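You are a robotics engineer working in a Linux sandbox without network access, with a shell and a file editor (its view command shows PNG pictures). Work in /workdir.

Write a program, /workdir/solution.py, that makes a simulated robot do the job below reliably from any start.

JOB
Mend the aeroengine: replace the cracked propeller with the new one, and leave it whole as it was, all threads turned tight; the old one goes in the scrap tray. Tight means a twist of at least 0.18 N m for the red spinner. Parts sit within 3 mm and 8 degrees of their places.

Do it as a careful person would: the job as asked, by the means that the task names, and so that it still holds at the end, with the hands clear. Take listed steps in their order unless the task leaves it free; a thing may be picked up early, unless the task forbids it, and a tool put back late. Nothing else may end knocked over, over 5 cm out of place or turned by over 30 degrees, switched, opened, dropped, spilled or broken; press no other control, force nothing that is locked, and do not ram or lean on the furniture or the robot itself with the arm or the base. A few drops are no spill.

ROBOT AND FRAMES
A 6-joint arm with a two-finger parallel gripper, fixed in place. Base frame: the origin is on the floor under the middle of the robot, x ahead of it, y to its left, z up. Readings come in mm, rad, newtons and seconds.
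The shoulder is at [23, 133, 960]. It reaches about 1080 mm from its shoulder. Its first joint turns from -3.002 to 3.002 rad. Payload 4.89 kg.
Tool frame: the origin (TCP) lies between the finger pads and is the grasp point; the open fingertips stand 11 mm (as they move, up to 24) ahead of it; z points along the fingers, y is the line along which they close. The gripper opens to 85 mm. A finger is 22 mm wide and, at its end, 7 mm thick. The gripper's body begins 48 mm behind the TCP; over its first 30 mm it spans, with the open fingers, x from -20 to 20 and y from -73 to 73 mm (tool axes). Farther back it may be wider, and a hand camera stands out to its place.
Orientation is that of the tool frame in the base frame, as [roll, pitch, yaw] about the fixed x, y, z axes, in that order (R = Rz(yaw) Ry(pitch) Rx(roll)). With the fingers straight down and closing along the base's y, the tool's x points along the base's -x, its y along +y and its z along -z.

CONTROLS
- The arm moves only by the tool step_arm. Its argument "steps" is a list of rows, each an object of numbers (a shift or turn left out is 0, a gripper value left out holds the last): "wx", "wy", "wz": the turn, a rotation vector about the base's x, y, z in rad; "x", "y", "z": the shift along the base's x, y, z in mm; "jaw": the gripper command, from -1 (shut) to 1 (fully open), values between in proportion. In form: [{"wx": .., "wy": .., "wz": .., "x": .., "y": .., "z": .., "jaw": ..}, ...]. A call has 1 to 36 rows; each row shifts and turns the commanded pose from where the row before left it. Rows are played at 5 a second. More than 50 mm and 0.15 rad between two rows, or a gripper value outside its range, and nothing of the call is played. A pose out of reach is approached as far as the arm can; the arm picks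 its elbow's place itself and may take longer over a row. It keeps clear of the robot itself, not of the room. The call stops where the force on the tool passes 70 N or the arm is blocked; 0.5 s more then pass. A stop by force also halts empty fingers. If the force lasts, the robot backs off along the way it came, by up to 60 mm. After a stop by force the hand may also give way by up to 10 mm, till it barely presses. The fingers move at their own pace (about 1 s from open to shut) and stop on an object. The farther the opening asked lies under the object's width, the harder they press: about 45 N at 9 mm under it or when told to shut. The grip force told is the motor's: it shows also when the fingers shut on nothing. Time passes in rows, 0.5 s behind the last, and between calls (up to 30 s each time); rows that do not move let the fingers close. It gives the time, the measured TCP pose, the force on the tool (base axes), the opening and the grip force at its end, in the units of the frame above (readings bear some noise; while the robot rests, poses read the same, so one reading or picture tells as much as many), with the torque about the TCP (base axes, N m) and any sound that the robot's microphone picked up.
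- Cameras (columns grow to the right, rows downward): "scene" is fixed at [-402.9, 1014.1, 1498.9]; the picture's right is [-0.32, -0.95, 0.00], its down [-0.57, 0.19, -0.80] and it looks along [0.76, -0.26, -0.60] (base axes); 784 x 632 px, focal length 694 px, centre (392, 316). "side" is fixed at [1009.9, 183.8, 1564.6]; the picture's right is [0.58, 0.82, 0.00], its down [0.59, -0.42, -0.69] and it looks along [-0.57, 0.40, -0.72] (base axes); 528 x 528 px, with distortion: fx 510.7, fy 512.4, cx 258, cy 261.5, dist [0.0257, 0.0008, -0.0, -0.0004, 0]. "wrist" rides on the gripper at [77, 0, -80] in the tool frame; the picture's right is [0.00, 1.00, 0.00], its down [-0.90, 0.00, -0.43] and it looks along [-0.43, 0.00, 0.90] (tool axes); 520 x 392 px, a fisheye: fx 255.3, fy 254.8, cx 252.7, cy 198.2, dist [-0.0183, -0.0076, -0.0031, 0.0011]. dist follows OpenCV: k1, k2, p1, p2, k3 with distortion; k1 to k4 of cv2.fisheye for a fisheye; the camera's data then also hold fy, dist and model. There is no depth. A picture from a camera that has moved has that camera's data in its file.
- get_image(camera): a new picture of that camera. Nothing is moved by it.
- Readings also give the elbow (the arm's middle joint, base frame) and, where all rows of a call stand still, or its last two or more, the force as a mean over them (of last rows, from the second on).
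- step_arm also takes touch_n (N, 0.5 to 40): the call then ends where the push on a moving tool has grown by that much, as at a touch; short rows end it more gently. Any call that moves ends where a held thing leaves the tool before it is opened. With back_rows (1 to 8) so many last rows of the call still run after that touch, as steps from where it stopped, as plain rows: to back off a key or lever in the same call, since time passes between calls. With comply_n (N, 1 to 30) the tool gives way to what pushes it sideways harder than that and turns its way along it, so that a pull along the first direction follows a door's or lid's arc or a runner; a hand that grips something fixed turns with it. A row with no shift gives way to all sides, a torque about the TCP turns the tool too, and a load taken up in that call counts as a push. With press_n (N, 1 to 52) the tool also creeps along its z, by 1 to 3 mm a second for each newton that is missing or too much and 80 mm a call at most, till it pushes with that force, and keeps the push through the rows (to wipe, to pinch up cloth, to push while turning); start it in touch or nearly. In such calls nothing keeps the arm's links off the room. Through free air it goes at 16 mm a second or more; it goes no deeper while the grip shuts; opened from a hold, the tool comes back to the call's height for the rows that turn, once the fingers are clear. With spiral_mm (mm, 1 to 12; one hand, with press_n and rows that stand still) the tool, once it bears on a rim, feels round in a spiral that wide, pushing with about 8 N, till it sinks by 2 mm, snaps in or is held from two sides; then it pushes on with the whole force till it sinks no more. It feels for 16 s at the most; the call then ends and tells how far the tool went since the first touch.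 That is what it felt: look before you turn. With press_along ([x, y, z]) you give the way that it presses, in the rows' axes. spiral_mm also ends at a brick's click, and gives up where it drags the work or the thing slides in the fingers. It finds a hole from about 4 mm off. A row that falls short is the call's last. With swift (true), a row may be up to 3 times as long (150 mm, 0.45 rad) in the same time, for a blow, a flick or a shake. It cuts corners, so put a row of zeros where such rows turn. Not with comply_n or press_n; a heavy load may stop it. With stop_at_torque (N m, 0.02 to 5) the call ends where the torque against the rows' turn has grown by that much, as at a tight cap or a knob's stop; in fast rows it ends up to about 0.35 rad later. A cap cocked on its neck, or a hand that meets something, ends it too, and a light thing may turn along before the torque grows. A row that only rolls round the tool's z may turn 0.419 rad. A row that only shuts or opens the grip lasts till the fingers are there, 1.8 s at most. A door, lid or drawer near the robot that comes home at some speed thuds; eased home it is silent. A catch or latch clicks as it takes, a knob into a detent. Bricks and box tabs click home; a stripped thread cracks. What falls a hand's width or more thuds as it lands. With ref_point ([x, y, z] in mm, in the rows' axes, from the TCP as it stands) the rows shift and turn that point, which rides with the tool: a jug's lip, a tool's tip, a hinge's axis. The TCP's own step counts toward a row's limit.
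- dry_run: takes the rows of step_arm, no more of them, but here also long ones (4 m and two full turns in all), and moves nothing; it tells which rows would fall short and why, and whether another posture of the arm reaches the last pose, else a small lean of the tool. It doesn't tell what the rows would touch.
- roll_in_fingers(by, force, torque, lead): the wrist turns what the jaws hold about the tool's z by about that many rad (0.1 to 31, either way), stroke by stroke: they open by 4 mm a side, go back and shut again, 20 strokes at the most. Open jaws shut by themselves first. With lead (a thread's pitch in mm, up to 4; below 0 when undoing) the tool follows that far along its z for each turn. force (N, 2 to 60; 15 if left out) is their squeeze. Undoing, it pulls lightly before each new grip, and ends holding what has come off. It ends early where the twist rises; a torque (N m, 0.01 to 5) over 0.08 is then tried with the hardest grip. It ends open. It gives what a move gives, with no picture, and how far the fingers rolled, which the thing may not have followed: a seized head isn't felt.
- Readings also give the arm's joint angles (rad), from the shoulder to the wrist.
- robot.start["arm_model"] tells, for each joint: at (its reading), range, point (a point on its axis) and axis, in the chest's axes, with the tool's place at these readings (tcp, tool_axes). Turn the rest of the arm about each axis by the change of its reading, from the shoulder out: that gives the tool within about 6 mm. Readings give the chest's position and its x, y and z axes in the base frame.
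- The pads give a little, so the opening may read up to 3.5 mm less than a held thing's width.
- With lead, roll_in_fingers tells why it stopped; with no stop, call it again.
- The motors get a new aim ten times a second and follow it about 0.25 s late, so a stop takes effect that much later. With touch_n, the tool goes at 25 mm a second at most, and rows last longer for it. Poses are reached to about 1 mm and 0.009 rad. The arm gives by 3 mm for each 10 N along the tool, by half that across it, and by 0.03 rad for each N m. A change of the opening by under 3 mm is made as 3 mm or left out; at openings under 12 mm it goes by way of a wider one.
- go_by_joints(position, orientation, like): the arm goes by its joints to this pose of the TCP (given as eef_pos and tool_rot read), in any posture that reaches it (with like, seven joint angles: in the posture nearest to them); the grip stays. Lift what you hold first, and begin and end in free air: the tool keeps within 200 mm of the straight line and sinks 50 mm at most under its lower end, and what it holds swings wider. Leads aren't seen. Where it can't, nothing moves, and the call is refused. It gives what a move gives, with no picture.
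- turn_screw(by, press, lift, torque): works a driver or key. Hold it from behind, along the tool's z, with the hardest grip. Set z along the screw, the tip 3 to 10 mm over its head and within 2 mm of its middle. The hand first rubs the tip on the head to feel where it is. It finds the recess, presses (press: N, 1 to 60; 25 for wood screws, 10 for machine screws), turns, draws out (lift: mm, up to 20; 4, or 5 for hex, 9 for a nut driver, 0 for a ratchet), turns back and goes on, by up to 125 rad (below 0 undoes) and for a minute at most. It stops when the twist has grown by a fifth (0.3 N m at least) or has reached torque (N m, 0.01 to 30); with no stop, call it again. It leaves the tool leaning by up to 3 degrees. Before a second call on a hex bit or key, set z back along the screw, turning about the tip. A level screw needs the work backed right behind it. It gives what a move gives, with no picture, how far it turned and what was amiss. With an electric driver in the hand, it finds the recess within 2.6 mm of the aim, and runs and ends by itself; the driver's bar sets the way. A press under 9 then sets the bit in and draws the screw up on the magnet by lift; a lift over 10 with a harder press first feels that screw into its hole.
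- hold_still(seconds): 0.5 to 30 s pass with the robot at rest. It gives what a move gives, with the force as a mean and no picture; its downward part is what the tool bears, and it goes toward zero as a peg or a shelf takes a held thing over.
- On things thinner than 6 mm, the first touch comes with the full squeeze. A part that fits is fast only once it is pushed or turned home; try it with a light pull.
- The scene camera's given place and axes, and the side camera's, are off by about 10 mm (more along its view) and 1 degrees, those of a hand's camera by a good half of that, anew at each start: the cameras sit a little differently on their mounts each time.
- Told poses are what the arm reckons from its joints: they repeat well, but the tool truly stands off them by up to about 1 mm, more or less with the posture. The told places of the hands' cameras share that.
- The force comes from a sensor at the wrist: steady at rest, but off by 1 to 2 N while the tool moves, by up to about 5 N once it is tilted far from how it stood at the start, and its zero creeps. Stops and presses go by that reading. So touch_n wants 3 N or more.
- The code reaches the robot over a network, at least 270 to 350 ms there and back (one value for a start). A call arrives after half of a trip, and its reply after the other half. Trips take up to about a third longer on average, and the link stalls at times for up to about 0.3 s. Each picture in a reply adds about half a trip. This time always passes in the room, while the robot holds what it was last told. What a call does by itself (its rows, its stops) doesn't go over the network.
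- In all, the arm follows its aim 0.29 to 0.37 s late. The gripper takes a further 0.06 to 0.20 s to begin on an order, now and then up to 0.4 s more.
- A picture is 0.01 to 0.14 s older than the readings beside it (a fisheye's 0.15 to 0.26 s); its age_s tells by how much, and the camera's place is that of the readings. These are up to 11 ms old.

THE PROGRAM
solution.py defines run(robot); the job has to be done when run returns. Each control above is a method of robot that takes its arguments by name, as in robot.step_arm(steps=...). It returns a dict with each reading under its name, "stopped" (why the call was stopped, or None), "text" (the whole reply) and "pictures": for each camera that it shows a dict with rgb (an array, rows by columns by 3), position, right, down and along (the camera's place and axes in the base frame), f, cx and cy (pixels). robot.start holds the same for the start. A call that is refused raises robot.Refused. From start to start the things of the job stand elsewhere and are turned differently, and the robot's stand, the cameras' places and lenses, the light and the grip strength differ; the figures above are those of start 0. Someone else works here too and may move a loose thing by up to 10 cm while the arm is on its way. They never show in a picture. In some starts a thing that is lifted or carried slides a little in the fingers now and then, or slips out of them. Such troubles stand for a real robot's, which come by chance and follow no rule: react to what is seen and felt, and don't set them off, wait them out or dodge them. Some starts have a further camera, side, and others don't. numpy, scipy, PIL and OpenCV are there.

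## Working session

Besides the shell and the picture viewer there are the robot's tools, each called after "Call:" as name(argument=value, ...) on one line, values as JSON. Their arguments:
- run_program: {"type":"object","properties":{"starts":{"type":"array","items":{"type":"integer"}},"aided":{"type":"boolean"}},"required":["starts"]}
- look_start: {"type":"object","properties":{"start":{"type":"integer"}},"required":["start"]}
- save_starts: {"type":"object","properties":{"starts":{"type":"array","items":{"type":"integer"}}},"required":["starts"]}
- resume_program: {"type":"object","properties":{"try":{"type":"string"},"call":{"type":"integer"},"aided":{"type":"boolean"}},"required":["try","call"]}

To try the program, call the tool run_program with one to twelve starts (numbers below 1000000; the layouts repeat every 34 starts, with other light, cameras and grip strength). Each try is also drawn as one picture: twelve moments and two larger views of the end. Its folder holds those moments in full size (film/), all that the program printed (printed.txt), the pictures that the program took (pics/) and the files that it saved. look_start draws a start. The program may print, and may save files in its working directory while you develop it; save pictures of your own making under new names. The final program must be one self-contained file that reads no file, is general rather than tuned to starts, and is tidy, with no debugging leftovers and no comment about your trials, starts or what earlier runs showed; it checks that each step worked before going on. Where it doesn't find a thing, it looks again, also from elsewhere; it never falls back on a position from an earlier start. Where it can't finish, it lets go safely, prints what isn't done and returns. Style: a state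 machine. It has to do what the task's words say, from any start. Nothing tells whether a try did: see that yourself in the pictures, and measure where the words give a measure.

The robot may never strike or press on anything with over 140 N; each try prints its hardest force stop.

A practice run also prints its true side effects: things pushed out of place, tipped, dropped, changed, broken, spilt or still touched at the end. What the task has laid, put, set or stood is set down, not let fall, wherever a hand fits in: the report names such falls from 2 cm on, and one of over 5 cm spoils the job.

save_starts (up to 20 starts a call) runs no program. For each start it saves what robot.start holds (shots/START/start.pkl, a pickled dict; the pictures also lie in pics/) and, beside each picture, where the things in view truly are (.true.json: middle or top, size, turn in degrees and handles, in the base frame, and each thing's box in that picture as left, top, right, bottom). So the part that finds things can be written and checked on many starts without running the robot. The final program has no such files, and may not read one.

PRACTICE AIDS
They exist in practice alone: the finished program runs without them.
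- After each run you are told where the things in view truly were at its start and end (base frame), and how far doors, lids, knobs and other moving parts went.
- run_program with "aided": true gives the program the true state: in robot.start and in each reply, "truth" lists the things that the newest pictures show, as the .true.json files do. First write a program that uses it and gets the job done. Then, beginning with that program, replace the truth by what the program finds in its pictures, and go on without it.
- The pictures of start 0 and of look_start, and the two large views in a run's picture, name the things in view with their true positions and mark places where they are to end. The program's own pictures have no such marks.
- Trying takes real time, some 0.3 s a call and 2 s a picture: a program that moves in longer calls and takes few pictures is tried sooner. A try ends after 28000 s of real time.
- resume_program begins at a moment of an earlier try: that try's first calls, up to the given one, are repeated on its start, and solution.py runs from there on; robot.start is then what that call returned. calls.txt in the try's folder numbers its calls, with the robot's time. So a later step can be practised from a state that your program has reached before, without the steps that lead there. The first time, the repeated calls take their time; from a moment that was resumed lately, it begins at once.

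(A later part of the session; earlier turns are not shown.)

```bash
cd /workdir && cat src/65_sight.py src/70_plan.py
```

```text
# ---------------------------------------------------------------- reading the pictures

LEVEL = [4, 4, 0, 0, 0, 0.06]
WIDE = (12, 9, 6, 4, 3, 2, 1.5)
SURE, MOVED_BY = 0.82, 120.0


def best_fit(views, kind, guesses, spread, axes=None, reaches=(6, 4, 3, 2, 1.5), least=0.55, colour=0.2, margin=0.0):
    """The best of the fits from these guesses, if the pictures bear it out, and its quality.

    A later guess has to be better than an earlier one by `margin`.
    """
    best = None
    for guess in guesses:
        pose, quality = fit_pose(views, kind.model, guess, spread, axes, reaches)
        if quality > least + (margin if best else 0) and colour_match(views, kind, pose) > colour:
            best, least = pose, quality
            if quality > SURE:
                break
    return best, least


def spot_mat(views, middle, half, levels):
    """Roughly where the mat is; its y points away from the robot."""
    found = [pose for z in levels for pose in candidates(views, MAT, middle.at_height(z), half, 1)]
    if not found:
        return None
    mat = max(found, key=lambda pose: colour_match(views, MAT, pose))
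    return mat if mat.axes[:, 1] @ mat.place > 0 else mat.nudged([0, 0, 0, 0, 0, np.pi])


def fit_mat(views, mat):
    guesses = [mat.nudged([x, 0, 0, 0, 0, 0]) for x in (0, -25, 25)]
    return best_fit(views, MAT, guesses, [20, 20, 25, 0, 0, 0.08], reaches=(20, 16) + WIDE, least=0.5)[0]


def white_balance(views, mat):
    """The gains that give the mat its proper colour in these pictures."""
    face = mat.out(np.column_stack([MAT_FACE, np.zeros(len(MAT_FACE))]))
    colours = np.vstack([view.colours(face[view.sees(face)]) for view in views])
    proper = np.exp(TEAL[2] + np.array([TEAL[0], 0, TEAL[1]])) - 4
    return proper / np.median(colours[likeness(colours, TEAL) > 0.3], 0)


def find_leaflet(views, world):
    ahead = world.mat @ Pose([-MAT_HALF[0] - 80, -MAT_HALF[1], 3 - MAT_THICK])
    guesses = candidates(views, LEAFLET, ahead, (90, 110), 3, np.arange(-0.3, 0.31, 0.03))
    return best_fit(views, LEAFLET, guesses, [6, 10, 0, 0, 0, 0.04], reaches=WIDE[1:], least=0.5, colour=0.45)[0]


def find_fixture(views, world, kind, last, least):
    """Tray or engine: at first anywhere on the mat; then where it was, unless outline and colours say otherwise."""
    if last is None:
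        guesses = candidates(views, kind, world.mat, WORK_AREA, 4)
        return best_fit(views, kind, guesses, LEVEL, reaches=WIDE[1:], least=least + 0.05, colour=0.3)[0]
    pose, quality = best_fit(views, kind, [last], LEVEL, least=least, colour=0.15)
    if quality < 0.7:
        guesses = candidates(views, kind, last, (MOVED_BY, MOVED_BY), 4)
        colour = max(0.3, colour_match(views, kind, pose or last) + 0.1)
        pose = best_fit(views, kind, guesses, LEVEL, reaches=WIDE[1:], least=quality + 0.15, colour=colour)[0] or pose
    return pose and Pose(pose.place, about_z(last.yaw + wrap(pose.yaw - last.yaw, kind.period)))


def find_pin_angle(views, world):
    """The drive pins lie along the cracked propeller."""
    hub = world.engine.shifted(OLD_PROPELLER.seat * UP)
    guess = max((hub.nudged([0, 0, 0, 0, 0, a]) for a in np.arange(0, np.pi, 0.03)),
                key=lambda pose: colour_match(views, OLD, pose))
    pose, quality = fit_pose(views, blades_model, guess, [0.5, 0.5, 0.5, 0, 0, 0.06])
    return wrap(pose.yaw - hub.yaw, np.pi) if quality > 0.5 else None


def calibrate(views, world, mount, level_spread):
    """Fits the hand camera's mount, the mat and the engine to pictures from several sides."""
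    def poses(x):
        return world.mat.nudged([*x[6:9], 0, 0, x[9]]), world.engine.nudged([*x[10:12], x[8], 0, 0, x[12]])

    def layout(x):
        mat, engine = poses(x)
        for view in views:
            view.camera = view.told.nudged(mount + x[:6])
        shown = ((mat_model, mat), (engine_model, engine), (spinner_model, engine.shifted(RED_SPINNER.seat * UP)))
        return [(view, model, pose) for view in views for model, pose in shown]

    spread = [6, 6, 10, 0.012, 0.012, 0.012, 10, 10, level_spread, 0.03, 10, 10, 0.05]
    x, quality = fit_edges(layout, spread, (24, 20, 16) + WIDE + (1.5,))
    if quality < 0.6:
        raise Trouble("the pictures of the engine do not agree")
    world.mat, world.engine = poses(x)
    return mount + x[:6]


def find_on_shaft(view, world, part):
    """How far above its seat the part sits on the shaft, if it does."""
    seat = world.seat(part)
    guesses = [seat.shifted(z * UP) for z in np.arange(0, SHAFT_TOP + part.half[2] - part.seat + 3, 4)]
    spread = [0.7, 0.7, 3, 0.02, 0.02, 0 if part.round else 0.08]
    pose, _ = best_fit([view], part.kind, guesses, spread, least=0.55, colour=0.3)
    if pose is None or pose.apart(seat) > 3.5 or pose.place[2] < seat.place[2] - 3.5:
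        return None
    return max(pose.place[2] - seat.place[2], 0.0)


def fit_loose(view, world, part, spots, least):
    """Fits a part that lies about: level, or else tipped over."""
    views, level = [view], [world.resting(part, spot) for spot in spots]
    flat = [view.along_ray(spot.levelled(), world.level + floor + part.half[2])
            for spot in spots for floor in (0, -MAT_THICK, TRAY_FLOOR)]
    flat = [pose for pose in flat if abs(world.resting(part, pose).place[2] - pose.place[2]) < 1]
    pose, quality = best_fit(views, part.kind, flat, [4, 4, 0, 0, 0, 0 if part.round else 0.06], least=least, colour=0.35)
    if pose and quality > SURE:
        return pose
    tipped = [spot for spot in spots if spot.tilt > 0.1]
    if part is RED_SPINNER:
        spread = [1, 4, 4, 0.3, 0.15, 0]
        tipped += [spot.nudged([0, 0, -3, 0, 0, yaw]).nudged([0, 0, 0, 0, 1.7, 0])
                   for spot in level for yaw in np.arange(0, 2 * np.pi, 0.8)]
    elif part is HUB_PLATE:
        spread = [4, 4, 2, 0.2, 0.2, 0]
        tipped = [spot.at_height(world.level) for spot in level if abs(world.mat_margin(spot.place)) < PLATE_RADIUS]
    else:
        spread = [4, 4, 2, 0.3, 0.05, 0.06]
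        tipped += [spot.at_height(max(spot.place[2], world.level + 4)).nudged([0, 0, 0, roll, 0, 0])
                   for spot in level for roll in (0, 0.35, -0.35, 0.65, -0.65, 1.57)]
    return best_fit(views, part.kind, tipped, spread, least=quality + (0.08 if pose else 0), colour=0.35)[0] or pose


def find_loose(view, world, part, area=WORK_AREA):
    """A loose part: where it was last, or else anywhere in the area round the mat's middle."""
    last = world.loose.get(part)
    pose = last and fit_loose(view, world, part, [last], 0.62)
    if pose is None:
        yaws = [last.yaw - world.mat.yaw] if last and part.round else None
        spots = candidates([view], part.kind, world.mat.shifted(part.half[2] * UP), area, 4, yaws)
        spots = [spot for spot in spots if spot.apart(world.engine) > FOOT_RADIUS and
                 view.along_ray(spot, world.level + ROCKER_PLACE[2]).apart(world.engine) > FOOT_RADIUS + part.half[1] * part.round]
        pose = fit_loose(view, world, part, spots, 0.72)
    return pose


def squeezed(grip, by_blade):
    """The part's pose in the tool frame once the pads have centred it; they turn a blade on edge."""
    axes = grip.axes
    if by_blade:
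        along = grip.into([0, 0, fingertip(0)])[0]
        pitch = np.sign(along) * np.interp(abs(along), BLADE[:, 0], BLADE[:, 3])
        chord = axes @ [0, np.cos(pitch), np.sin(pitch)]
        axes = turn(tipping(chord, unit(chord * [1, 0, 1]))) @ axes
    return Pose(grip.place * [1, 0, 1], axes)


def find_in_hand(view, tool, part, grip):
    """The part's pose in the tool frame; the pads may have squared it, and it may have slid between them."""
    across = grip.axes[:, 1]
    flush = tipping(across, np.array([0, np.sign(across[1]), 0]))
    if part.round:
        flush = tipping(grip.axes[:, 2], unit(grip.axes[:, 2] * [1, 0, 1]))
    grips = [Pose(grip.place * [1, 0, 1], turn(share * flush) @ grip.axes)
             for share in ((1, 0.5, 0) if np.linalg.norm(flush) > 0.1 else (1,))]
    slides = [(0, 0, 0), *np.vstack([np.eye(3), -np.eye(3)]) * (5, 5, 0.15), (0, 0, 0.3), (0, 0, -0.3)]
    guesses = [(tool @ held).nudged([x, 0, z, 0, pitch, 0], tool.axes) for x, z, pitch in slides for held in grips]
    spread = [3, 0.7, 2, 0.01 if len(grips) == 1 else 0.1, 0.03 if part.round else 0.1, 0 if part.round else 0.01]
    pose, _ = best_fit([view], part.kind, guesses, spread, tool.axes, WIDE[1:], least=0.5, colour=0.0, margin=0.15)
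    return pose and tool.inverse() @ pose


# ---------------------------------------------------------------- planning

GRASP_ROOM, TRAVEL_ROOM = 4.0, 10.0
APPROACH, TOE, LEAST_BITE = 55.0, 2.0, 3.0
PLAYS = (18.0, 10.0)
MAX_LEAN, TIPPED = 0.9, 0.15
PITCHES, ROLLS = np.radians(np.arange(-50, 51, 10)), np.radians(np.arange(-21, 22, 7))
CLUTTER_FROM, CLUTTER_HEIGHT = 150.0, 50.0


def cheapest(options):
    """The second of each pair (cost, option), in the order of the costs."""
    return [option for _, option in sorted(options, key=lambda pair: pair[0])]


@dataclass
class Station:
    """Where the tool takes a part or lets it go, how wide the fingers open there, and how far they drag it."""
    tool: Pose
    opening: float
    slide: np.ndarray = None


class Planner:
    def __init__(self, arm, world):
        self.arm, self.world = arm, world
        self.last_parking = Pose(np.zeros(3))

    def rooms(self, tool, gap, solids, load=None):
        """How far hand, wrist and load keep off each obstacle and the bench; minus infinity if out of reach."""
        spare, roll, links = self.arm.posture(tool)
        if spare < SPARE_REACH or abs(roll) > ROLL_LIMIT:
            return np.full(len(solids) + 1, -np.inf)
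        balls = hand_balls(round(gap))
        if load is not None:
            balls = np.vstack([balls, np.column_stack([load, np.zeros(len(load))])])
        points, radii = np.vstack([tool.out(balls[:, :3]), links[:, :3]]), np.append(balls[:, 3], links[:, 3])
        _, back, height = self.world.mat.into(points).T
        over_bench = (height - radii - CLUTTER_HEIGHT * (back + radii > CLUTTER_FROM))[radii > 0]
        return np.array([(solid(points) - radii).min() for solid in solids] + [over_bench.min()])

    def winding(self, tool):
        """A cost for turning the last joint far from its middle, or from where it is."""
        roll = self.arm.posture(tool)[1]
        return 0.02 * abs(roll) + 0.006 * abs(roll - self.arm.posture(self.arm.tool)[1])

    def first_clear(self, stations, solids, load=None, room=GRASP_ROOM):
        """The first of these stations that the hand can come to along its fingers."""
        for station in stations:
            way = (station.tool.backed(3), self.arm.behind(station.tool, APPROACH), station.tool.backed(APPROACH / 2))
            if all(self.rooms(tool, station.opening, solids, load).min() > room for tool in way):
                return station
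        return None

    def release(self, tools, width, solids, load=None):
        return self.first_clear((Station(tool, width + play) for tool in tools for play in PLAYS), solids, load)

    def route(self, goal, load=None):
        """Stops on the lowest clear way to the goal."""
        arm, start, solids = self.arm, self.arm.tool, self.world.obstacles()
        ends = np.array([self.rooms(pose, arm.gap, solids, load) for pose in (start, goal)])
        needed = np.where(np.isfinite(ends), np.minimum(ends - 1, TRAVEL_ROOM), TRAVEL_ROOM).min(0)

        def clear(first, second):
            return all((self.rooms(pose, arm.gap, solids, load) > needed).all()
                       for pose in arm.way(first, second, 12, 0.12))

        def exits(pose, z):
            """Poses up there that it gets to freely; pulling in or leaning gains reach."""
            inward, rise = arm.inward(pose), max(z - pose.place[2], 0)
            stops = (pose.nudged([*(rise * way + pull * inward), *(lean * np.cross(UP, inward))], np.eye(3))
                     for pull, lean in ((0, 0), (25, 0), (0, 0.15), (60, 0), (0, 0.3), (120, 0))
                     for way in (UP, pose.axes[:, 2] / pose.axes[2, 2]))
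            return islice((stop for stop in stops if clear(pose, stop)), 5)

        if clear(start, goal):
            return [goal]
        for z in self.world.level + np.array([120, 150, 170, 190, 220, 260]):
            for first, second in product(exits(start, z), exits(goal, z)):
                if clear(first, second):
                    return [first, second, goal]
        raise Trouble("there is no clear way")

    def viewpoint(self, place, height, roll, load=None):
        """A pose from which the hand camera looks down on the place."""
        solids = self.world.obstacles()
        for pull, more in product(range(0, 200, 20), (0, 0.4, -0.4)):
            tool = self.arm.upright([*place[:2], self.world.level + height], roll + more)
            tool = tool.shifted(pull * self.arm.inward(tool) - 20 * tool.axes[:, 0])
            if self.rooms(tool, self.arm.gap, solids, load).min() > 1.5 * TRAVEL_ROOM:
                return tool
        raise Trouble("there is no place to look from")

    def reach_down(self, tool, gaps, lowest):
        """The tool moved along its fingers till their tips are just over the floor, and not under `lowest`."""
        corners = tool.out(np.vstack([fingertip_corners(gap).reshape(-1, 3) for gap in gaps]))
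        floor = np.maximum(self.world.floor(corners, 2.0) + 0.5, lowest)
        return tool.backed((floor - corners[:, 2]).max() / -tool.axes[2, 2])

    def pinch(self, part, pose, tool, play, on_blade):
        """The grasp along this tool pose, and how deep the pads bite."""
        core = pose.out(part.core)
        x, y, _ = tool.into(core).T
        width = np.ptp(y[np.abs(x) < 11])
        lowest = -np.inf if on_blade else core[:, 2].min() + TOE + (part is RED_SPINNER)
        tool = self.reach_down(tool, (0 if on_blade else width, width + play), lowest)
        depth = np.where(np.abs(x) < 11, fingertip(width) - tool.into(core)[:, 2], -1.0)
        if on_blade or depth.max() <= 0:  # a blade turns on edge between the pads
            return Station(tool, width + play), depth.max() / 2
        bites = [depth[side * y > (side * y[depth > 0]).max() - 0.5].max() for side in (-1, 1)]
        return Station(tool, width + play), min(bites)

    def grasps(self, part, pose, leans, offsets=(0,)):
        """Grasps across the part, at these offsets from its middle; the squarest and deepest come first."""
        top = pose.axes[:, 2]
        lying, tipped = part.round and pose.tilt > 1, not part.round and pose.tilt > TIPPED
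        yaws = np.arctan2(top[1], top[0]) + np.array([0, np.pi]) if lying else pose.yaw + np.array(part.turns)
        options = []
        for (pitch, roll), yaw, play, offset in product(leans, yaws, PLAYS, offsets):
            if offset and roll:
                continue
            tool = Pose(pose.out([offset, 0, 0]), about_z(yaw) @ turn([roll, 0, 0]) @ turn([0, pitch, 0]) @ DOWN)
            if tipped:  # the low finger has to come first, or the hub slides off its ledge
                tool = tool.shifted(-1.5 * unit(top * [1, 1, 0]))
            station, bite = self.pinch(part, pose, tool, play, offset != 0)
            bite *= np.cos(pitch)
            askew = np.arccos(np.clip(-top @ tool.axes[:, 2], -1, 1)) + abs(top @ tool.axes[:, 1])
            cost = askew - 0.2 * min(bite, 7) + self.winding(tool) - 0.01 * play
            cost += abs(offset) / 100 + (bool(offset) != tipped)
            options += [(cost, station)] if bite > LEAST_BITE else []
        return cheapest(options)

    def square_grasp(self, part, pose=None, room=GRASP_ROOM):
        """A grasp from straight above, for a part that lies level and no lower than the mat."""
        pose = pose or self.world.pose_of(part)
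        if pose.tilt > TIPPED or pose.place[2] < self.world.level + part.half[2] - 2:
            return None
        return self.first_clear(self.grasps(part, pose, [(0, 0)]), self.world.obstacles(but=part), room=room)

    def grasp(self, part):
        """A grasp from straight above, or else with the hand leaning, or by a blade."""
        station = self.square_grasp(part)
        if station or part in self.world.stack:
            return station
        rolls, offsets = ([0], [0]) if part.round else (ROLLS, (0, 48, -48, 62, -62))
        stations = self.grasps(part, self.world.loose[part], product(PITCHES, rolls), offsets)
        return self.first_clear(stations, self.world.obstacles(but=part))

    def spare_reach(self, place):
        return min(self.arm.posture(self.arm.upright(place + (APPROACH + 20) * UP))[0], 15)

    def slides(self, part):
        """Free slides that bring a hemmed-in propeller to where it can be taken, or at least more into the open."""
        world = self.world
        pose, solids = world.loose[part], world.obstacles(but=part)
        skin, hub = pose.out(part.skin), pose.out(ring(part.half[1] + 2, 0, 12))
        needed = [min(solid(skin).min() - 1, 0) for solid in solids]

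        def free(shift):
            way = np.linspace(np.zeros(3), shift, 16)[:, None]
            step = world.floor(hub + way) - world.floor(pose.place)
            return step.max() <= 0 and abs(world.mat.into(pose.place + shift)[1]) < MAT_HALF[1] and \
                all(solid((skin + way).reshape(-1, 3)).min() > least for solid, least in zip(solids, needed))

        def cost(shift):
            room = min(solid(pose.place + shift + np.outer(np.arange(0, 260, 10), UP)).min() for solid in solids)
            return 0.1 * np.linalg.norm(shift) - min(room, 95) - self.spare_reach(pose.place + shift)

        def takeable(shift):
            stations = self.grasps(part, pose.shifted(shift), product(PITCHES[1::2], [0]), (0, 62, -62))
            return self.first_clear(stations, solids, room=TRAVEL_ROOM)

        ways = ring(1, 0, 24) @ about_z(pose.yaw).T
        shifts = (length * way for length in (8, 14, 22, 32, 45, 60, 80, 110, 150, 190) for way in ways)
        shifts = sorted(filter(free, shifts), key=cost)
        yield from (shift for shift in shifts if takeable(shift))
        yield from (shift for shift in shifts if cost(shift) < cost(np.zeros(3)) - 3)

    def hooks(self, pose):
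        """Leaning poses that set a corner of the shut fingers in a propeller's bore."""
        for lean, side, yaw in product((0.6, 0.75, 0.9), ring(1, 0, 8)[1::2], np.radians(np.arange(0, 360, 20))):
            axes = about_z(yaw) @ turn(lean * side) @ DOWN
            corners = fingertip_corners(0).reshape(-1, 3) @ axes.T
            yield Pose(pose.out(HUB_HALF[2] * UP) - corners[corners[:, 2].argmin()], axes)

    def prods(self, pose, end):
        """Poses that set the shut fingers squarely behind a blade's tip."""
        for pitch, roll, quarter in product(PITCHES[1:-1], ROLLS[::2], range(4)):
            axes = about_z(pose.yaw) @ turn([0, pitch, 0]) @ turn([roll, 0, 0]) @ about_z(quarter * np.pi / 2) @ DOWN
            yield self.reach_down(Pose(pose.out([end * (BLADE_REACH + 18), 0, 0]), axes), (0,), -np.inf)

    def dragging(self, part):
        """The pose from which the shut fingers drag the part by its bore or push it lengthwise, and the slide."""
        pose, solids = self.world.loose[part], self.world.obstacles(but=part)

        def clear(tool):
            return self.first_clear([Station(tool, 0)], solids)

        hooks, backward, forward = (cheapest((tool.tilt + self.winding(tool), tool) for tool in tools if clear(tool))
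                                    for tools in (self.hooks(pose), self.prods(pose, 1), self.prods(pose, -1)))
        for slide in self.slides(part) if hooks or backward or forward else ():
            lengthwise = unit(slide) @ about_z(pose.yaw)[:, 0]
            for tool in hooks + (forward if lengthwise > 0.99 else backward if lengthwise < -0.99 else []):
                if all(clear(tool.shifted(t * slide)) for t in (1, 0.5, 0.25, 0.75)):
                    return Station(tool, 0, slide)
        return None

    def mounting(self, part, grip):
        """The pose that has the held part on its seat."""
        seat = self.world.seat(part)
        tools = [seat.nudged([0, 0, 0, 0, 0, angle]) @ grip.inverse() for angle in part.turns]
        if not part.round or part is RED_SPINNER:
            tools.sort(key=self.winding)
        return self.release(tools, 2 * part.half[1], self.world.obstacles())

    def placing(self, part, grip, target):
        """The pose that sets the held part down at the target, as level as the hand's lean allows."""
        lean = tipping((target @ grip.inverse()).axes[:, 2], -UP)
        excess = max(0.0, 1 - MAX_LEAN / max(np.linalg.norm(lean), 1e-6))
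        tool = Pose(target.place, turn(excess * lean) @ target.axes) @ grip.inverse()
        points = tool.out(np.vstack([grip.out(part.skin), *fingertip_corners(self.arm.gap)]))
        return tool.shifted((self.world.floor(target.place) - points[:, 2].min()) * UP)

    def scrapping(self, part, grip):
        """The pose that lays the held propeller along the scrap tray."""
        options = [(abs(y) / 100 + abs(roll), self.placing(part, grip, self.world.tray.nudged([0, y, 0, roll, 0, 0])
                                                           .nudged([0, 0, 0, 0, 0, angle])))
                   for y, roll, angle in product((0, 7, -7, 13, -13), (0, 0.14, -0.14, 0.26, -0.26), part.turns)]
        options.sort(key=lambda option: option[0] + self.winding(option[1]))
        return self.release([tool for _, tool in options], self.arm.gap + 1, self.world.obstacles(), grip.out(part.skin))

    def parking(self, part, grip):
        """The pose that sets the held part down on a free stretch of the mat, where it is easy to take again."""
        world, arm = self.world, self.arm
        solids = world.obstacles() + [box(world.tray, 0, (*TRAY_HALF, TRAY_HEIGHT))]
        held = (arm.tool @ grip).levelled()
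        yaws = [held.yaw] if part.round else held.yaw + np.radians(np.arange(-90, 90, 15))
        options = []
        for x, y in product(np.arange(-250, 251, 12.5), np.arange(-80, 81, 10)):
            place = Pose(world.mat.out([x, y, part.half[2]]))
            handy = self.spare_reach(place.place) - 0.06 * place.apart(arm.tool) + 10 * (place.apart(self.last_parking) < 1)
            for target in (Pose(place.place, about_z(yaw)) for yaw in yaws):
                outline = target.out(part.skin[::3] * [1, 1, 0])
                margin = world.mat_margin(outline).min()
                if margin > 8:
                    room = min(solid(np.vstack([outline, outline + 60 * UP])).min() for solid in solids)
                    worth = handy + min(room, 70) + 0.6 * min(margin, 60) - 4 * abs(wrap(target.yaw - held.yaw))
                    options += [(worth, target)] if room > 12 else []
        options.sort(key=lambda option: -option[0])
        for least, (_, target) in product((TRAVEL_ROOM, GRASP_ROOM), options):
            tools = [self.placing(part, grip, target.nudged([0, 0, 0, 0, 0, angle])) for angle in part.turns]
            station = self.release(tools, max(arm.gap + 1, 2 * part.half[1]), solids)
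            if station and self.square_grasp(part, target, least):
                self.last_parking = target
                return station
        return None
```

```bash
cd /workdir && cat src/80_job.py devhook.py t47.py lg.sh chk.py
```

```text
# ---------------------------------------------------------------- the job

TIGHT_TWIST, TWIST_AIM = 0.23, 0.3  # N m; 0.18 is asked for, and the readings are noisy
SEAT_PLAY, SQUARE = 2.5, 0.07
MOST_STEPS, MOST_TROUBLES = 150, 14


class Job:
    """The state machine: each state is a method that returns the next one."""

    def __init__(self, robot):
        self.robot = robot
        self.arm, self.world = Arm(robot), World()
        self.plan = Planner(self.arm, self.world)
        self.start_height = self.arm.tool.place[2]
        self.whole_mat = None  # a picture of it
        self.part = None  # the part being worked on
        self.grip = None  # its pose in the tool frame while it is held
        self.measured = self.held_well = self.scrapped = self.tight = False

    @property
    def load(self):
        return None if self.grip is None else self.grip.out(self.part.skin)

    def travel(self, goal):
        for stop in self.plan.route(goal, self.load):
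            self.arm.go(stop)

    def look_at(self, place, height=175, roll=0.0):
        self.travel(self.plan.viewpoint(place, height, roll, self.load))
        return self.arm.look()

    def overview(self, mat, along, z):
        """A picture of the mat from its near side."""
        tool = Pose([*mat.out([along, -40, 0])[:2], z], about_z(mat.yaw - np.pi / 2) @ DOWN)
        while self.arm.posture(tool)[0] < 5 * SPARE_REACH:
            tool = tool.shifted(10 * self.arm.inward(tool))
        self.arm.go(tool, 40)
        return self.arm.look()

    def first_sights(self):
        """Sets of pictures to look for the mat in: the fixed cameras, then the hand's from several sides."""
        pictures = self.robot.start["pictures"]
        for name in ("scene", "side"):
            if name in pictures:
                yield [View(pictures[name]), View(pictures["wrist"])]
        for bearing in (0.0, 0.8, 1.6, -0.8):
            self.arm.go(self.arm.upright([*(about_z(bearing) @ [650, 0, 0])[:2], self.start_height]), 40)
            yield [self.arm.look()]

    def survey(self):
        """Finds the mat from high up, where two pictures tell its level, then the engine on it."""
        arm, world = self.arm, self.world
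        for views in self.first_sights():
            rough = spot_mat(views, Pose([300, 0, 0]), (700, 1000), arm.shoulder[2] - np.arange(20, 321, 40))
            if rough is None:
                continue
            views = [self.overview(rough, along, self.start_height) for along in (-120, 120)]
            rough = spot_mat(views, rough, (250, 250), rough.place[2] + np.arange(-120, 121, 20))
            world.mat = rough and fit_mat(views, rough)
            if world.mat:
                break
        else:
            raise Trouble("the mat is not to be seen")
        arm.gains *= white_balance(views, world.mat)
        self.whole_mat = self.overview(world.mat, 0, world.level + 280)
        world.engine = find_fixture([self.whole_mat], world, ENGINE, None, 0.4)
        if world.engine is None:
            raise Trouble("the engine is not to be seen")
        world.leaflet = find_leaflet([self.whole_mat], world)
        return self.measure

    def feel_spinner(self):
        """Touches the spinner's tip with the shut fingers; returns how much higher it is than reckoned."""
        arm = self.arm
        top = self.world.seat(RED_SPINNER).place + SPINNER_HALF * UP
        above = arm.upright(top + 22 * UP)
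        while arm.posture(above.backed(fingertip(0)))[0] < 4 * SPARE_REACH and above.tilt < 0.3:
            above = above.nudged([0, 0, 0, 0, -0.03, 0])
        self.travel(above.nudged([0, 3.5, -fingertip(0), 0, 0, 0]))
        arm.set_gap(0)
        if not arm.feel(44):
            raise Trouble("the spinner was not felt")
        rise = arm.tool.out([0, 0, fingertip(0)])[2] - top[2]
        arm.go(arm.tool.backed(8), 8)
        arm.set_gap(FULL_GAP)
        return rise

    def measure(self):
        arm, world = self.arm, self.world
        views = [self.look_at(world.engine.place, 205, roll) for roll in (-1.5, 1.5, 0)]
        world.engine = find_fixture(views[-1:], world, ENGINE, world.engine, 0.4) or world.engine
        views.insert(0, self.whole_mat)
        arm.mount = calibrate(views, world, arm.mount, 10)
        rise = self.feel_spinner() * UP
        world.mat, world.engine = world.mat.shifted(rise), world.engine.shifted(rise)
        views.append(arm.look())
        arm.mount = calibrate(views, world, arm.mount, 0)
        pin_angle = find_pin_angle(views, world)
        if pin_angle is None:
            raise Trouble("the cracked propeller is not to be seen on the engine")
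        world.pin_angle, world.leaflet = pin_angle, find_leaflet(views, world)
        world.tray = find_fixture(views[:1], world, TRAY, None, 0.45)
        self.measured = True
        return self.choose

    def refresh(self, view):
        """Follows whatever the picture shows; anything loose may have been moved."""
        world = self.world
        engine = find_fixture([view], world, ENGINE, world.engine, 0.45) if view.shows(world.engine) else None
        world.engine = engine or world.engine
        if world.tray and view.shows(world.tray):
            world.tray = find_fixture([view], world, TRAY, world.tray, 0.45) or world.tray
        world.leaflet = world.leaflet or find_leaflet([view], world)
        for part, last in list(world.loose.items()):
            pose = find_loose(view, world, part) if view.shows(last) else None
            if pose:
                world.loose[part] = pose
            elif part is self.part:
                world.forget(part)
        return engine is not None

    def choose(self):
        world, plan = self.world, self.plan
        top = next(reversed(world.stack), None)
        self.part = next((part for part in PARTS if world.pose_of(part) is None), None)
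        if self.part or world.tray is None:
            return self.find
        unseated = top and (not self.tight if top is RED_SPINNER else world.stack[top] > SEAT_PLAY)
        awkward = NEW_PROPELLER in world.loose and not plan.square_grasp(NEW_PROPELLER)
        if awkward and (not world.stack or plan.grasp(NEW_PROPELLER) or plan.dragging(NEW_PROPELLER)):
            self.part = NEW_PROPELLER  # it is laid out handily first, if need be once the engine is bare
        elif OLD_PROPELLER in world.stack or unseated:
            self.part = top
        else:
            self.part = world.wanted if self.scrapped else OLD_PROPELLER
        return self.grasp if self.part else self.inspect

    def find(self):
        """Looks for a missing part, or the tray, all along the mat and from several sides."""
        world, part = self.world, self.part
        places = [world.mat.out([x, 0, 0]) for x in (-230, -80, 70, 220)]
        places.sort(key=lambda place: np.linalg.norm(place - self.arm.tool.place))
        if part is None:
            places.sort(key=lambda place: -world.mat.into(place)[0])
        self.arm.set_gap(FULL_GAP)
        for (roll, area), place in product(((0, WORK_AREA), (1.4, WORK_AREA + 70), (-1.4, WORK_AREA + 140)), places):
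            view = self.look_at(place, 175, roll)
            self.refresh(view)
            if part is None:
                world.tray = find_fixture([view], world, TRAY, None, 0.45)
            else:
                self.spot(view, part, area)
            if world.pose_of(part) if part else world.tray:
                return self.choose
        raise Trouble(f"the {part.kind.name if part else TRAY.name} is not to be seen")

    def spot(self, view, part, area):
        world = self.world
        pose = find_loose(view, world, part, area)
        if pose:
            world.loose[part] = pose
        elif view.shows(world.engine) and all(other.seat < part.seat for other in world.stack):
            above = find_on_shaft(view, world, part)
            if above is not None:
                world.stack[part] = above

    def approach(self, plan, hover):
        """Goes over the planned station and looks, until the plan holds still."""
        arm = self.arm
        station = plan()
        for _ in range(5):
            if station is None:
                raise Trouble(f"the hand has no room for the {self.part.kind.name}")
            if self.grip is None and abs(arm.gap - station.opening) > 3:
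                arm.set_gap(station.opening)
            self.travel(hover(station.tool))
            view = arm.look()
            if self.grip is not None:
                self.follow_grip(view)
            engine_seen = self.refresh(view)
            if self.grip is None and self.world.pose_of(self.part) is None:
                raise Trouble(f"the {self.part.kind.name} is gone from its place")
            if not engine_seen and station.tool.apart(self.world.engine) < FOOT_RADIUS:
                raise Trouble("the engine is gone from its place")
            before, station = station, plan()
            if station and station.tool.apart(before.tool) < 4 and abs(station.opening - before.opening) < 3 and \
                    np.linalg.norm(angle_of(station.tool.axes @ before.tool.axes.T)) < 0.1:
                arm.settle(hover(station.tool))
                return station
        raise Trouble(f"the place for the {self.part.kind.name} does not hold still")

    def follow_grip(self, view):
        grip = find_in_hand(view, self.arm.tool, self.part, self.grip)
        self.grip = grip or self.grip
        self.held_well = grip is not None and grip.tilt < SQUARE and abs(grip.place[0]) < 9 and \
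            grip.place[2] < fingertip(self.arm.gap) + 0.5

    def grasp(self):
        arm, world, part = self.arm, self.world, self.part
        if part in world.loose and not part.round and self.plan.grasp(part) is None:
            return self.drag
        station = self.approach(lambda: self.plan.grasp(part), lambda tool: arm.behind(tool, APPROACH))
        if arm.move(station.tool, 5, touch_n=6) and np.linalg.norm(station.tool.place - arm.tool.place) > 3:
            raise Trouble(f"the fingers met something beside the {part.kind.name}")
        grip = arm.tool.inverse() @ world.pose_of(part)
        if part is RED_SPINNER and part in world.stack:
            self.tight = False
            if not any("come off" in arm.roll(-1, 30, torque) for torque in (0.4, 0.6)):
                raise Trouble("the spinner does not come off")
        by_blade = abs(grip.into([0, 0, fingertip(0)])[0]) > BLADE[1, 0]
        if not arm.close(BLADE_THICK if by_blade else 2 * part.half[1]):
            raise Trouble(f"the fingers missed the {part.kind.name}")
        self.grip = squeezed(grip, by_blade)
        self.scrapped &= part is not OLD_PROPELLER
        world.forget(part)
        arm.draw_back(APPROACH)
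        self.follow_grip(arm.look())
        return self.deliver

    def drag(self):
        """Slides a hemmed-in propeller into the open with a fingertip."""
        arm, part = self.arm, self.part
        station = self.approach(lambda: self.plan.dragging(part), lambda tool: arm.behind(tool, APPROACH))
        arm.go(station.tool.shifted(8 * UP), 5, touch_n=5)
        if not arm.feel(16):
            raise Trouble(f"the fingertip missed the {part.kind.name}")
        arm.go(arm.tool.shifted(station.slide), 5, press_n=6, press_along=[0, 0, -1])
        self.world.loose[part] = self.world.loose[part].shifted(station.slide)
        arm.go(arm.tool.shifted(15 * UP), 5)
        arm.draw_back(APPROACH)
        self.refresh(arm.look())
        return self.choose

    def deliver(self):
        return self.mount if self.part is self.world.wanted and self.scrapped and self.held_well else self.set_down

    def let_go(self, opening):
        self.arm.set_gap(opening)
        self.grip = None

    def set_down(self):
        arm, world, part = self.arm, self.world, self.part
        plan = self.plan.scrapping if part is OLD_PROPELLER else self.plan.parking
        station = self.approach(lambda: plan(part, self.grip), lambda tool: arm.behind(tool, APPROACH))
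        arm.go(station.tool.shifted(14 * UP), 5, touch_n=5)
        if not arm.feel(30):
            raise Trouble(f"the {part.kind.name} met no ground")
        world.loose[part] = world.resting(part, arm.tool @ self.grip)
        sink = abs(arm.tool.axes[2, 1]) * (station.opening - arm.gap) / 2
        if sink > 2:  # the lower finger of a leaning hand needs room to open
            arm.go(arm.tool.shifted((sink - 1) * UP), 5)
        self.let_go(station.opening)
        arm.draw_back(APPROACH)
        self.refresh(arm.look())
        if part is OLD_PROPELLER:
            self.scrapped = world.in_tray(part)
        return self.choose

    def mount(self):
        arm, world, part = self.arm, self.world, self.part
        clear = SHAFT_TOP + 14 - (part.seat - part.half[2])
        station = self.approach(lambda: self.plan.mounting(part, self.grip), lambda tool: tool.shifted(clear * UP))
        if not self.held_well:
            return self.set_down
        seated = station.tool.place[2] + (THREAD_LENGTH if part is RED_SPINNER else 0.0)
        if not arm.feel(clear + 6):
            raise Trouble(f"the {part.kind.name} missed the shaft")
        for attempt in range(5):
            if arm.tool.place[2] < seated + SEAT_PLAY:
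                break
            if attempt == 4 or arm.tool.apart(station.tool) > 6:
                raise Trouble(f"the {part.kind.name} does not go down the shaft")
            arm.stay(press_n=8, spiral_mm=4)
        if part is RED_SPINNER:
            return self.tighten
        world.stack[part] = 0.0
        self.let_go(station.opening)
        arm.draw_back(APPROACH)
        return self.choose

    def tighten(self):
        """Runs the spinner down with a light grip, then turns it tight with the wrist."""
        arm, world = self.arm, self.world
        self.grip, world.stack[RED_SPINNER] = None, 0.0
        for _ in range(3):
            station = self.plan.grasp(RED_SPINNER)
            if station is None or "twist" not in arm.roll(1, 10, 0.06):
                break
            arm.go(station.tool, 14, touch_n=6)
            self.tight = arm.twist(2 * SPINNER_RADIUS, TWIST_AIM) > TIGHT_TWIST
            self.let_go(station.opening)
            if self.tight:
                arm.draw_back(APPROACH)
                return self.choose
        raise Trouble("the spinner does not get tight")

    def inspect(self):
        """The stack is as high as it was, and the cracked propeller lies in the tray."""
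        world = self.world
        self.refresh(self.look_at(world.engine.place, 205))
        if abs(self.feel_spinner()) > SEAT_PLAY:
            self.tight = False
            raise Trouble("the spinner is not home")
        self.part = OLD_PROPELLER
        self.refresh(self.look_at(world.tray.place, 205))
        self.scrapped = world.in_tray(OLD_PROPELLER)
        if not self.scrapped:
            raise Trouble("the cracked propeller is not in the tray")
        print("The new propeller is on, the spinner is tight and the cracked propeller lies in the tray.")
        return None

    def recover(self):
        """Backs off and looks at how things stand."""
        arm, world = self.arm, self.world
        arm.stay(6)
        if self.grip is None or not arm.held:
            self.let_go(max(arm.gap, 2 * PLATE_RADIUS + PLAYS[1]))
        if world.engine is None or arm.tool.place[2] < world.level + SHAFT_TOP + APPROACH:
            arm.draw_back(APPROACH if world.engine else 0)
        if not self.measured:
            return self.survey
        self.part = self.part if self.grip else None
        self.refresh(self.look_at(world.engine.place, 205))
        return self.deliver if self.grip else self.choose

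    def seek_free_place(self):
        station = self.plan.parking(self.part, self.grip)
        if station:
            self.travel(self.arm.behind(station.tool, APPROACH))

    def give_up(self):
        """Sets down what the hand holds, opens it and says what is left to do."""
        arm, world = self.arm, self.world
        steps = [self.seek_free_place, lambda: arm.feel(200)] if self.grip else []
        for step in steps + [lambda: self.let_go(arm.gap + PLAYS[1]), lambda: arm.draw_back(APPROACH)]:
            try:
                step()
            except (Trouble, self.robot.Refused) as trouble:
                print(f"Trouble in letting go: {trouble}.")
        undone = [f"mounting the {part.kind.name}" for part in MENDED
                  if OLD_PROPELLER in world.stack or world.stack.get(part, np.inf) > SEAT_PLAY]
        undone += [] if self.tight else ["tightening the spinner"]
        undone += [] if self.scrapped else ["scrapping the cracked propeller"]
        print("Not done:", ", ".join(undone) or "the last check")


def run(robot):
    job = Job(robot)
    state, steps, troubles = job.survey, 0, 0
    while state:
        steps += 1
        if steps > MOST_STEPS or troubles > MOST_TROUBLES:
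            state = job.give_up
        try:
            state = state()
        except (Trouble, robot.Refused) as trouble:
            print(f"Trouble in {state.__name__}: {trouble}.")
            state, troubles = job.recover, troubles + 1


# ======== dev hooks
import pickle as _pk, sys as _sys, time as _time, traceback as _tb
np.set_printoptions(suppress=True, precision=1, linewidth=250)
_S = dict(n=0, truth={}, t=0, arm=None, call=0, prev={})
_LOG = open('log.txt', 'w', buffering=1)
def log(*a): print('%5.0f #%d' % (_S['t'], _S['call']), *a, file=_LOG)
def _fmt(x):
    if isinstance(x, Pose): return 'P%s%s' % (x.place, np.degrees(Rotation.from_matrix(x.axes).as_euler('xyz')))
    if isinstance(x, Part): return x.kind.name
    if isinstance(x, Kind): return x.name
    if isinstance(x, Station): return "S(%s o%.0f)" % (_fmt(x.tool), x.opening)
    if isinstance(x, (float, np.floating)): return '%.2f' % x
    if isinstance(x, np.ndarray): return str(x) if len(x) != 3 else str(x.round(2).tolist())
    if isinstance(x, (str, bool, int, type(None))): return str(x)
    if callable(x): return getattr(x, '__name__', '')
    return ''
class _Spy:
    def __init__(s, r): s.r = r; s.start = r.start; s.Refused = r.Refused; s._t(r.start)
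    def _t(s, o):
        tr = o.get('truth') or []
        if isinstance(tr, dict): tr = tr.get('things', [])
        for t in tr:
            n = t['name']; c = np.array(t.get('centre', t.get('top'))); p = _S['truth'].get(n); _S['truth'][n] = t
            if p and (np.linalg.norm(c - p.get('centre', p.get('top'))) > 2.5 or p.get('tilt') != t.get('tilt')) and 'moves' not in t and n != 'scrap tray': log('      TRUTH', n, c, t.get('yaw'), t.get('tilt'))
    def __getattr__(s, name):
        def f(**k):
            o = getattr(s.r, name)(**k); _S['call'] += 1; _S['t'] = o.get('t', _S['t'])
            if any(w in o['text'] for w in ('thud', 'crack', 'click', 'sound')): log('      SOUND', [l for l in o['text'].splitlines() if any(w in l for w in ('thud', 'crack', 'click', 'sound'))])
            if name == 'get_image':
                s._t(o); a = _S['arm']; pic = o['pictures'][k['camera']]; tool = View(pic).told @ a.camera_on_tool.inverse()
                _pk.dump(dict(pic=pic, p=tool.place, R=tool.axes, gap=a.gap, mount=a.mount, gains=a.gains.copy(), truth=dict(_S['truth']), world=_snap()), open('%03d.pkl' % _S['n'], 'wb')); log('    pic', _S['n'], _fmt(tool)); _S['n'] += 1
            elif o.get('stopped') or name != 'step_arm' or len(k) > 1 or 'jaw' in k['steps'][0] or list(k['steps'][0]) == ['wz']:
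                log('    ', name, {a: b for a, b in k.items() if a != 'steps'}, np.array(o['eef_pos']), 'gap', o['finger_gap'], o['gripper_force'], 'F', o['force'], 'Mz', o['moment'][2], o.get('fingers rolled', ''), str(o.get('stopped') or '')[:70])
            return o
        return f
def _snap():
    w = _S.get('world'); f = lambda p: None if p is None else (p.place, p.axes)
    return w and dict(mat=f(w.mat), tray=f(w.tray), leaflet=f(w.leaflet), engine=f(w.engine), pin_angle=w.pin_angle, stack=[p.kind.name for p in w.stack], loose={k.kind.name: f(p) for k, p in w.loose.items()})
def _trace(f, pre=False):
    def g(*a, **k):
        t = _time.process_time(); _S['q'] = []
        if pre: log('==', f.__name__, *filter(None, map(_fmt, a)))
        try: r = f(*a, **k)
        except Trouble as e: log('  !!', f.__name__, e); raise
        if not pre: log('  ', f.__name__, *filter(None, map(_fmt, a)), '->', _fmt(r), ' '.join(_S['q'][:8]), '(%.1fs)' % (_time.process_time() - t))
        return r
    g.__name__ = f.__name__
    return g
_fe = fit_edges
def fit_edges(*a):
    r = _fe(*a); _S.setdefault('q', []).append('q%.2f' % r[1]); return r
for _n in 'white_balance spot_mat fit_mat find_leaflet find_fixture find_pin_angle calibrate find_on_shaft find_loose find_in_hand'.split(): globals()[_n] = _trace(globals()[_n])
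for _n in ("grasp", "parking", "mounting", "scrapping", "way_out", "dragging"):
    if hasattr(Planner, _n): setattr(Planner, _n, _trace(getattr(Planner, _n)))
for _n in 'survey measure choose find drag grasp set_down mount tighten inspect recover give_up'.split():
    if hasattr(Job, _n): setattr(Job, _n, _trace(getattr(Job, _n), True))
Arm.twist = _trace(Arm.twist)
_ai, _wi = Arm.__init__, World.__init__
def _ai2(s, r): _S['arm'] = s; _ai(s, r)
def _wi2(s): _S['world'] = s; _wi(s)
Arm.__init__, World.__init__ = _ai2, _wi2
_run = run
def run(robot):
    try: _run(_Spy(robot))
    except Exception: log(_tb.format_exc()); print(_tb.format_exc()[-600:])
from dev import *
v=load('runs/030_start92/015.pkl'); w=world_of(v.d); arm=Arm(FakeRobot()); arm.tool=v.tool; arm.gap=44.3; pl=Planner(arm,w)
print(v.tool.place, w.mat.into(v.tool.place), w.leaflet.into(v.tool.place), w.mat.into(w.engine.place))
goal=arm.behind(pl.grasp(OLD_PROPELLER).tool,APPROACH); S=w.obstacles(); np.set_printoptions(precision=0)
print(pl.rooms(v.tool,44.3,S)); print(pl.rooms(goal,44.3,S))
for z in (120,150,170,190,220,260):
    a,b=v.tool.at_height(w.level+z),goal.at_height(max(goal.place[2],w.level+z))
    print(z,np.min([pl.rooms(p,44.3,S) for p in arm.way(v.tool,a,12,.12)],0),np.min([pl.rooms(p,44.3,S) for p in arm.way(a,b,12,.12)],0))
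try: print(pl.route(goal))
except Trouble as t: print(t)
#!/bin/bash
# lg.sh RUN [pattern to drop]
grep -v "find_fixture\|  pic\|step_arm {} \|== choose\|spot_mat\|fit_mat${2:+\\|$2}" /workdir/runs/$1*/log.txt | sed 's/  */ /g; s/stopped in row [0-9]*: //; s/the force on the tool changed.*/TOUCH/; s/(0\.[0-9]s)//; s/step_arm //; s/F \[[^]]*\] Mz [-0-9.]*//; s/\[ /[/g' | cut -c1-200
"""summary of runs from their logs: python3 chk.py 017"""
import sys,glob,re
for pre in sys.argv[1:]:
  for d in sorted(glob.glob(f'/workdir/runs/{pre}_*'),key=lambda d:int(d.split('start')[1])):
    L=open(d+'/log.txt').read().splitlines(); out=[]
    for i,l in enumerate(L):
        m=re.search(r'== (\w+)',l)
        if m and m[1] not in('choose','survey','measure'): out.append({'grasp':'g','drag':'D','set_down':'s','mount':'M','tighten':'T','inspect':'I','find':'f','recover':'R','give_up':'X'}[m[1]])
        if 'spiral_mm' in l: out.append('~')
        if '!!' in l: out.append('!')
    print(d.split('/')[-1],''.join(out))
```

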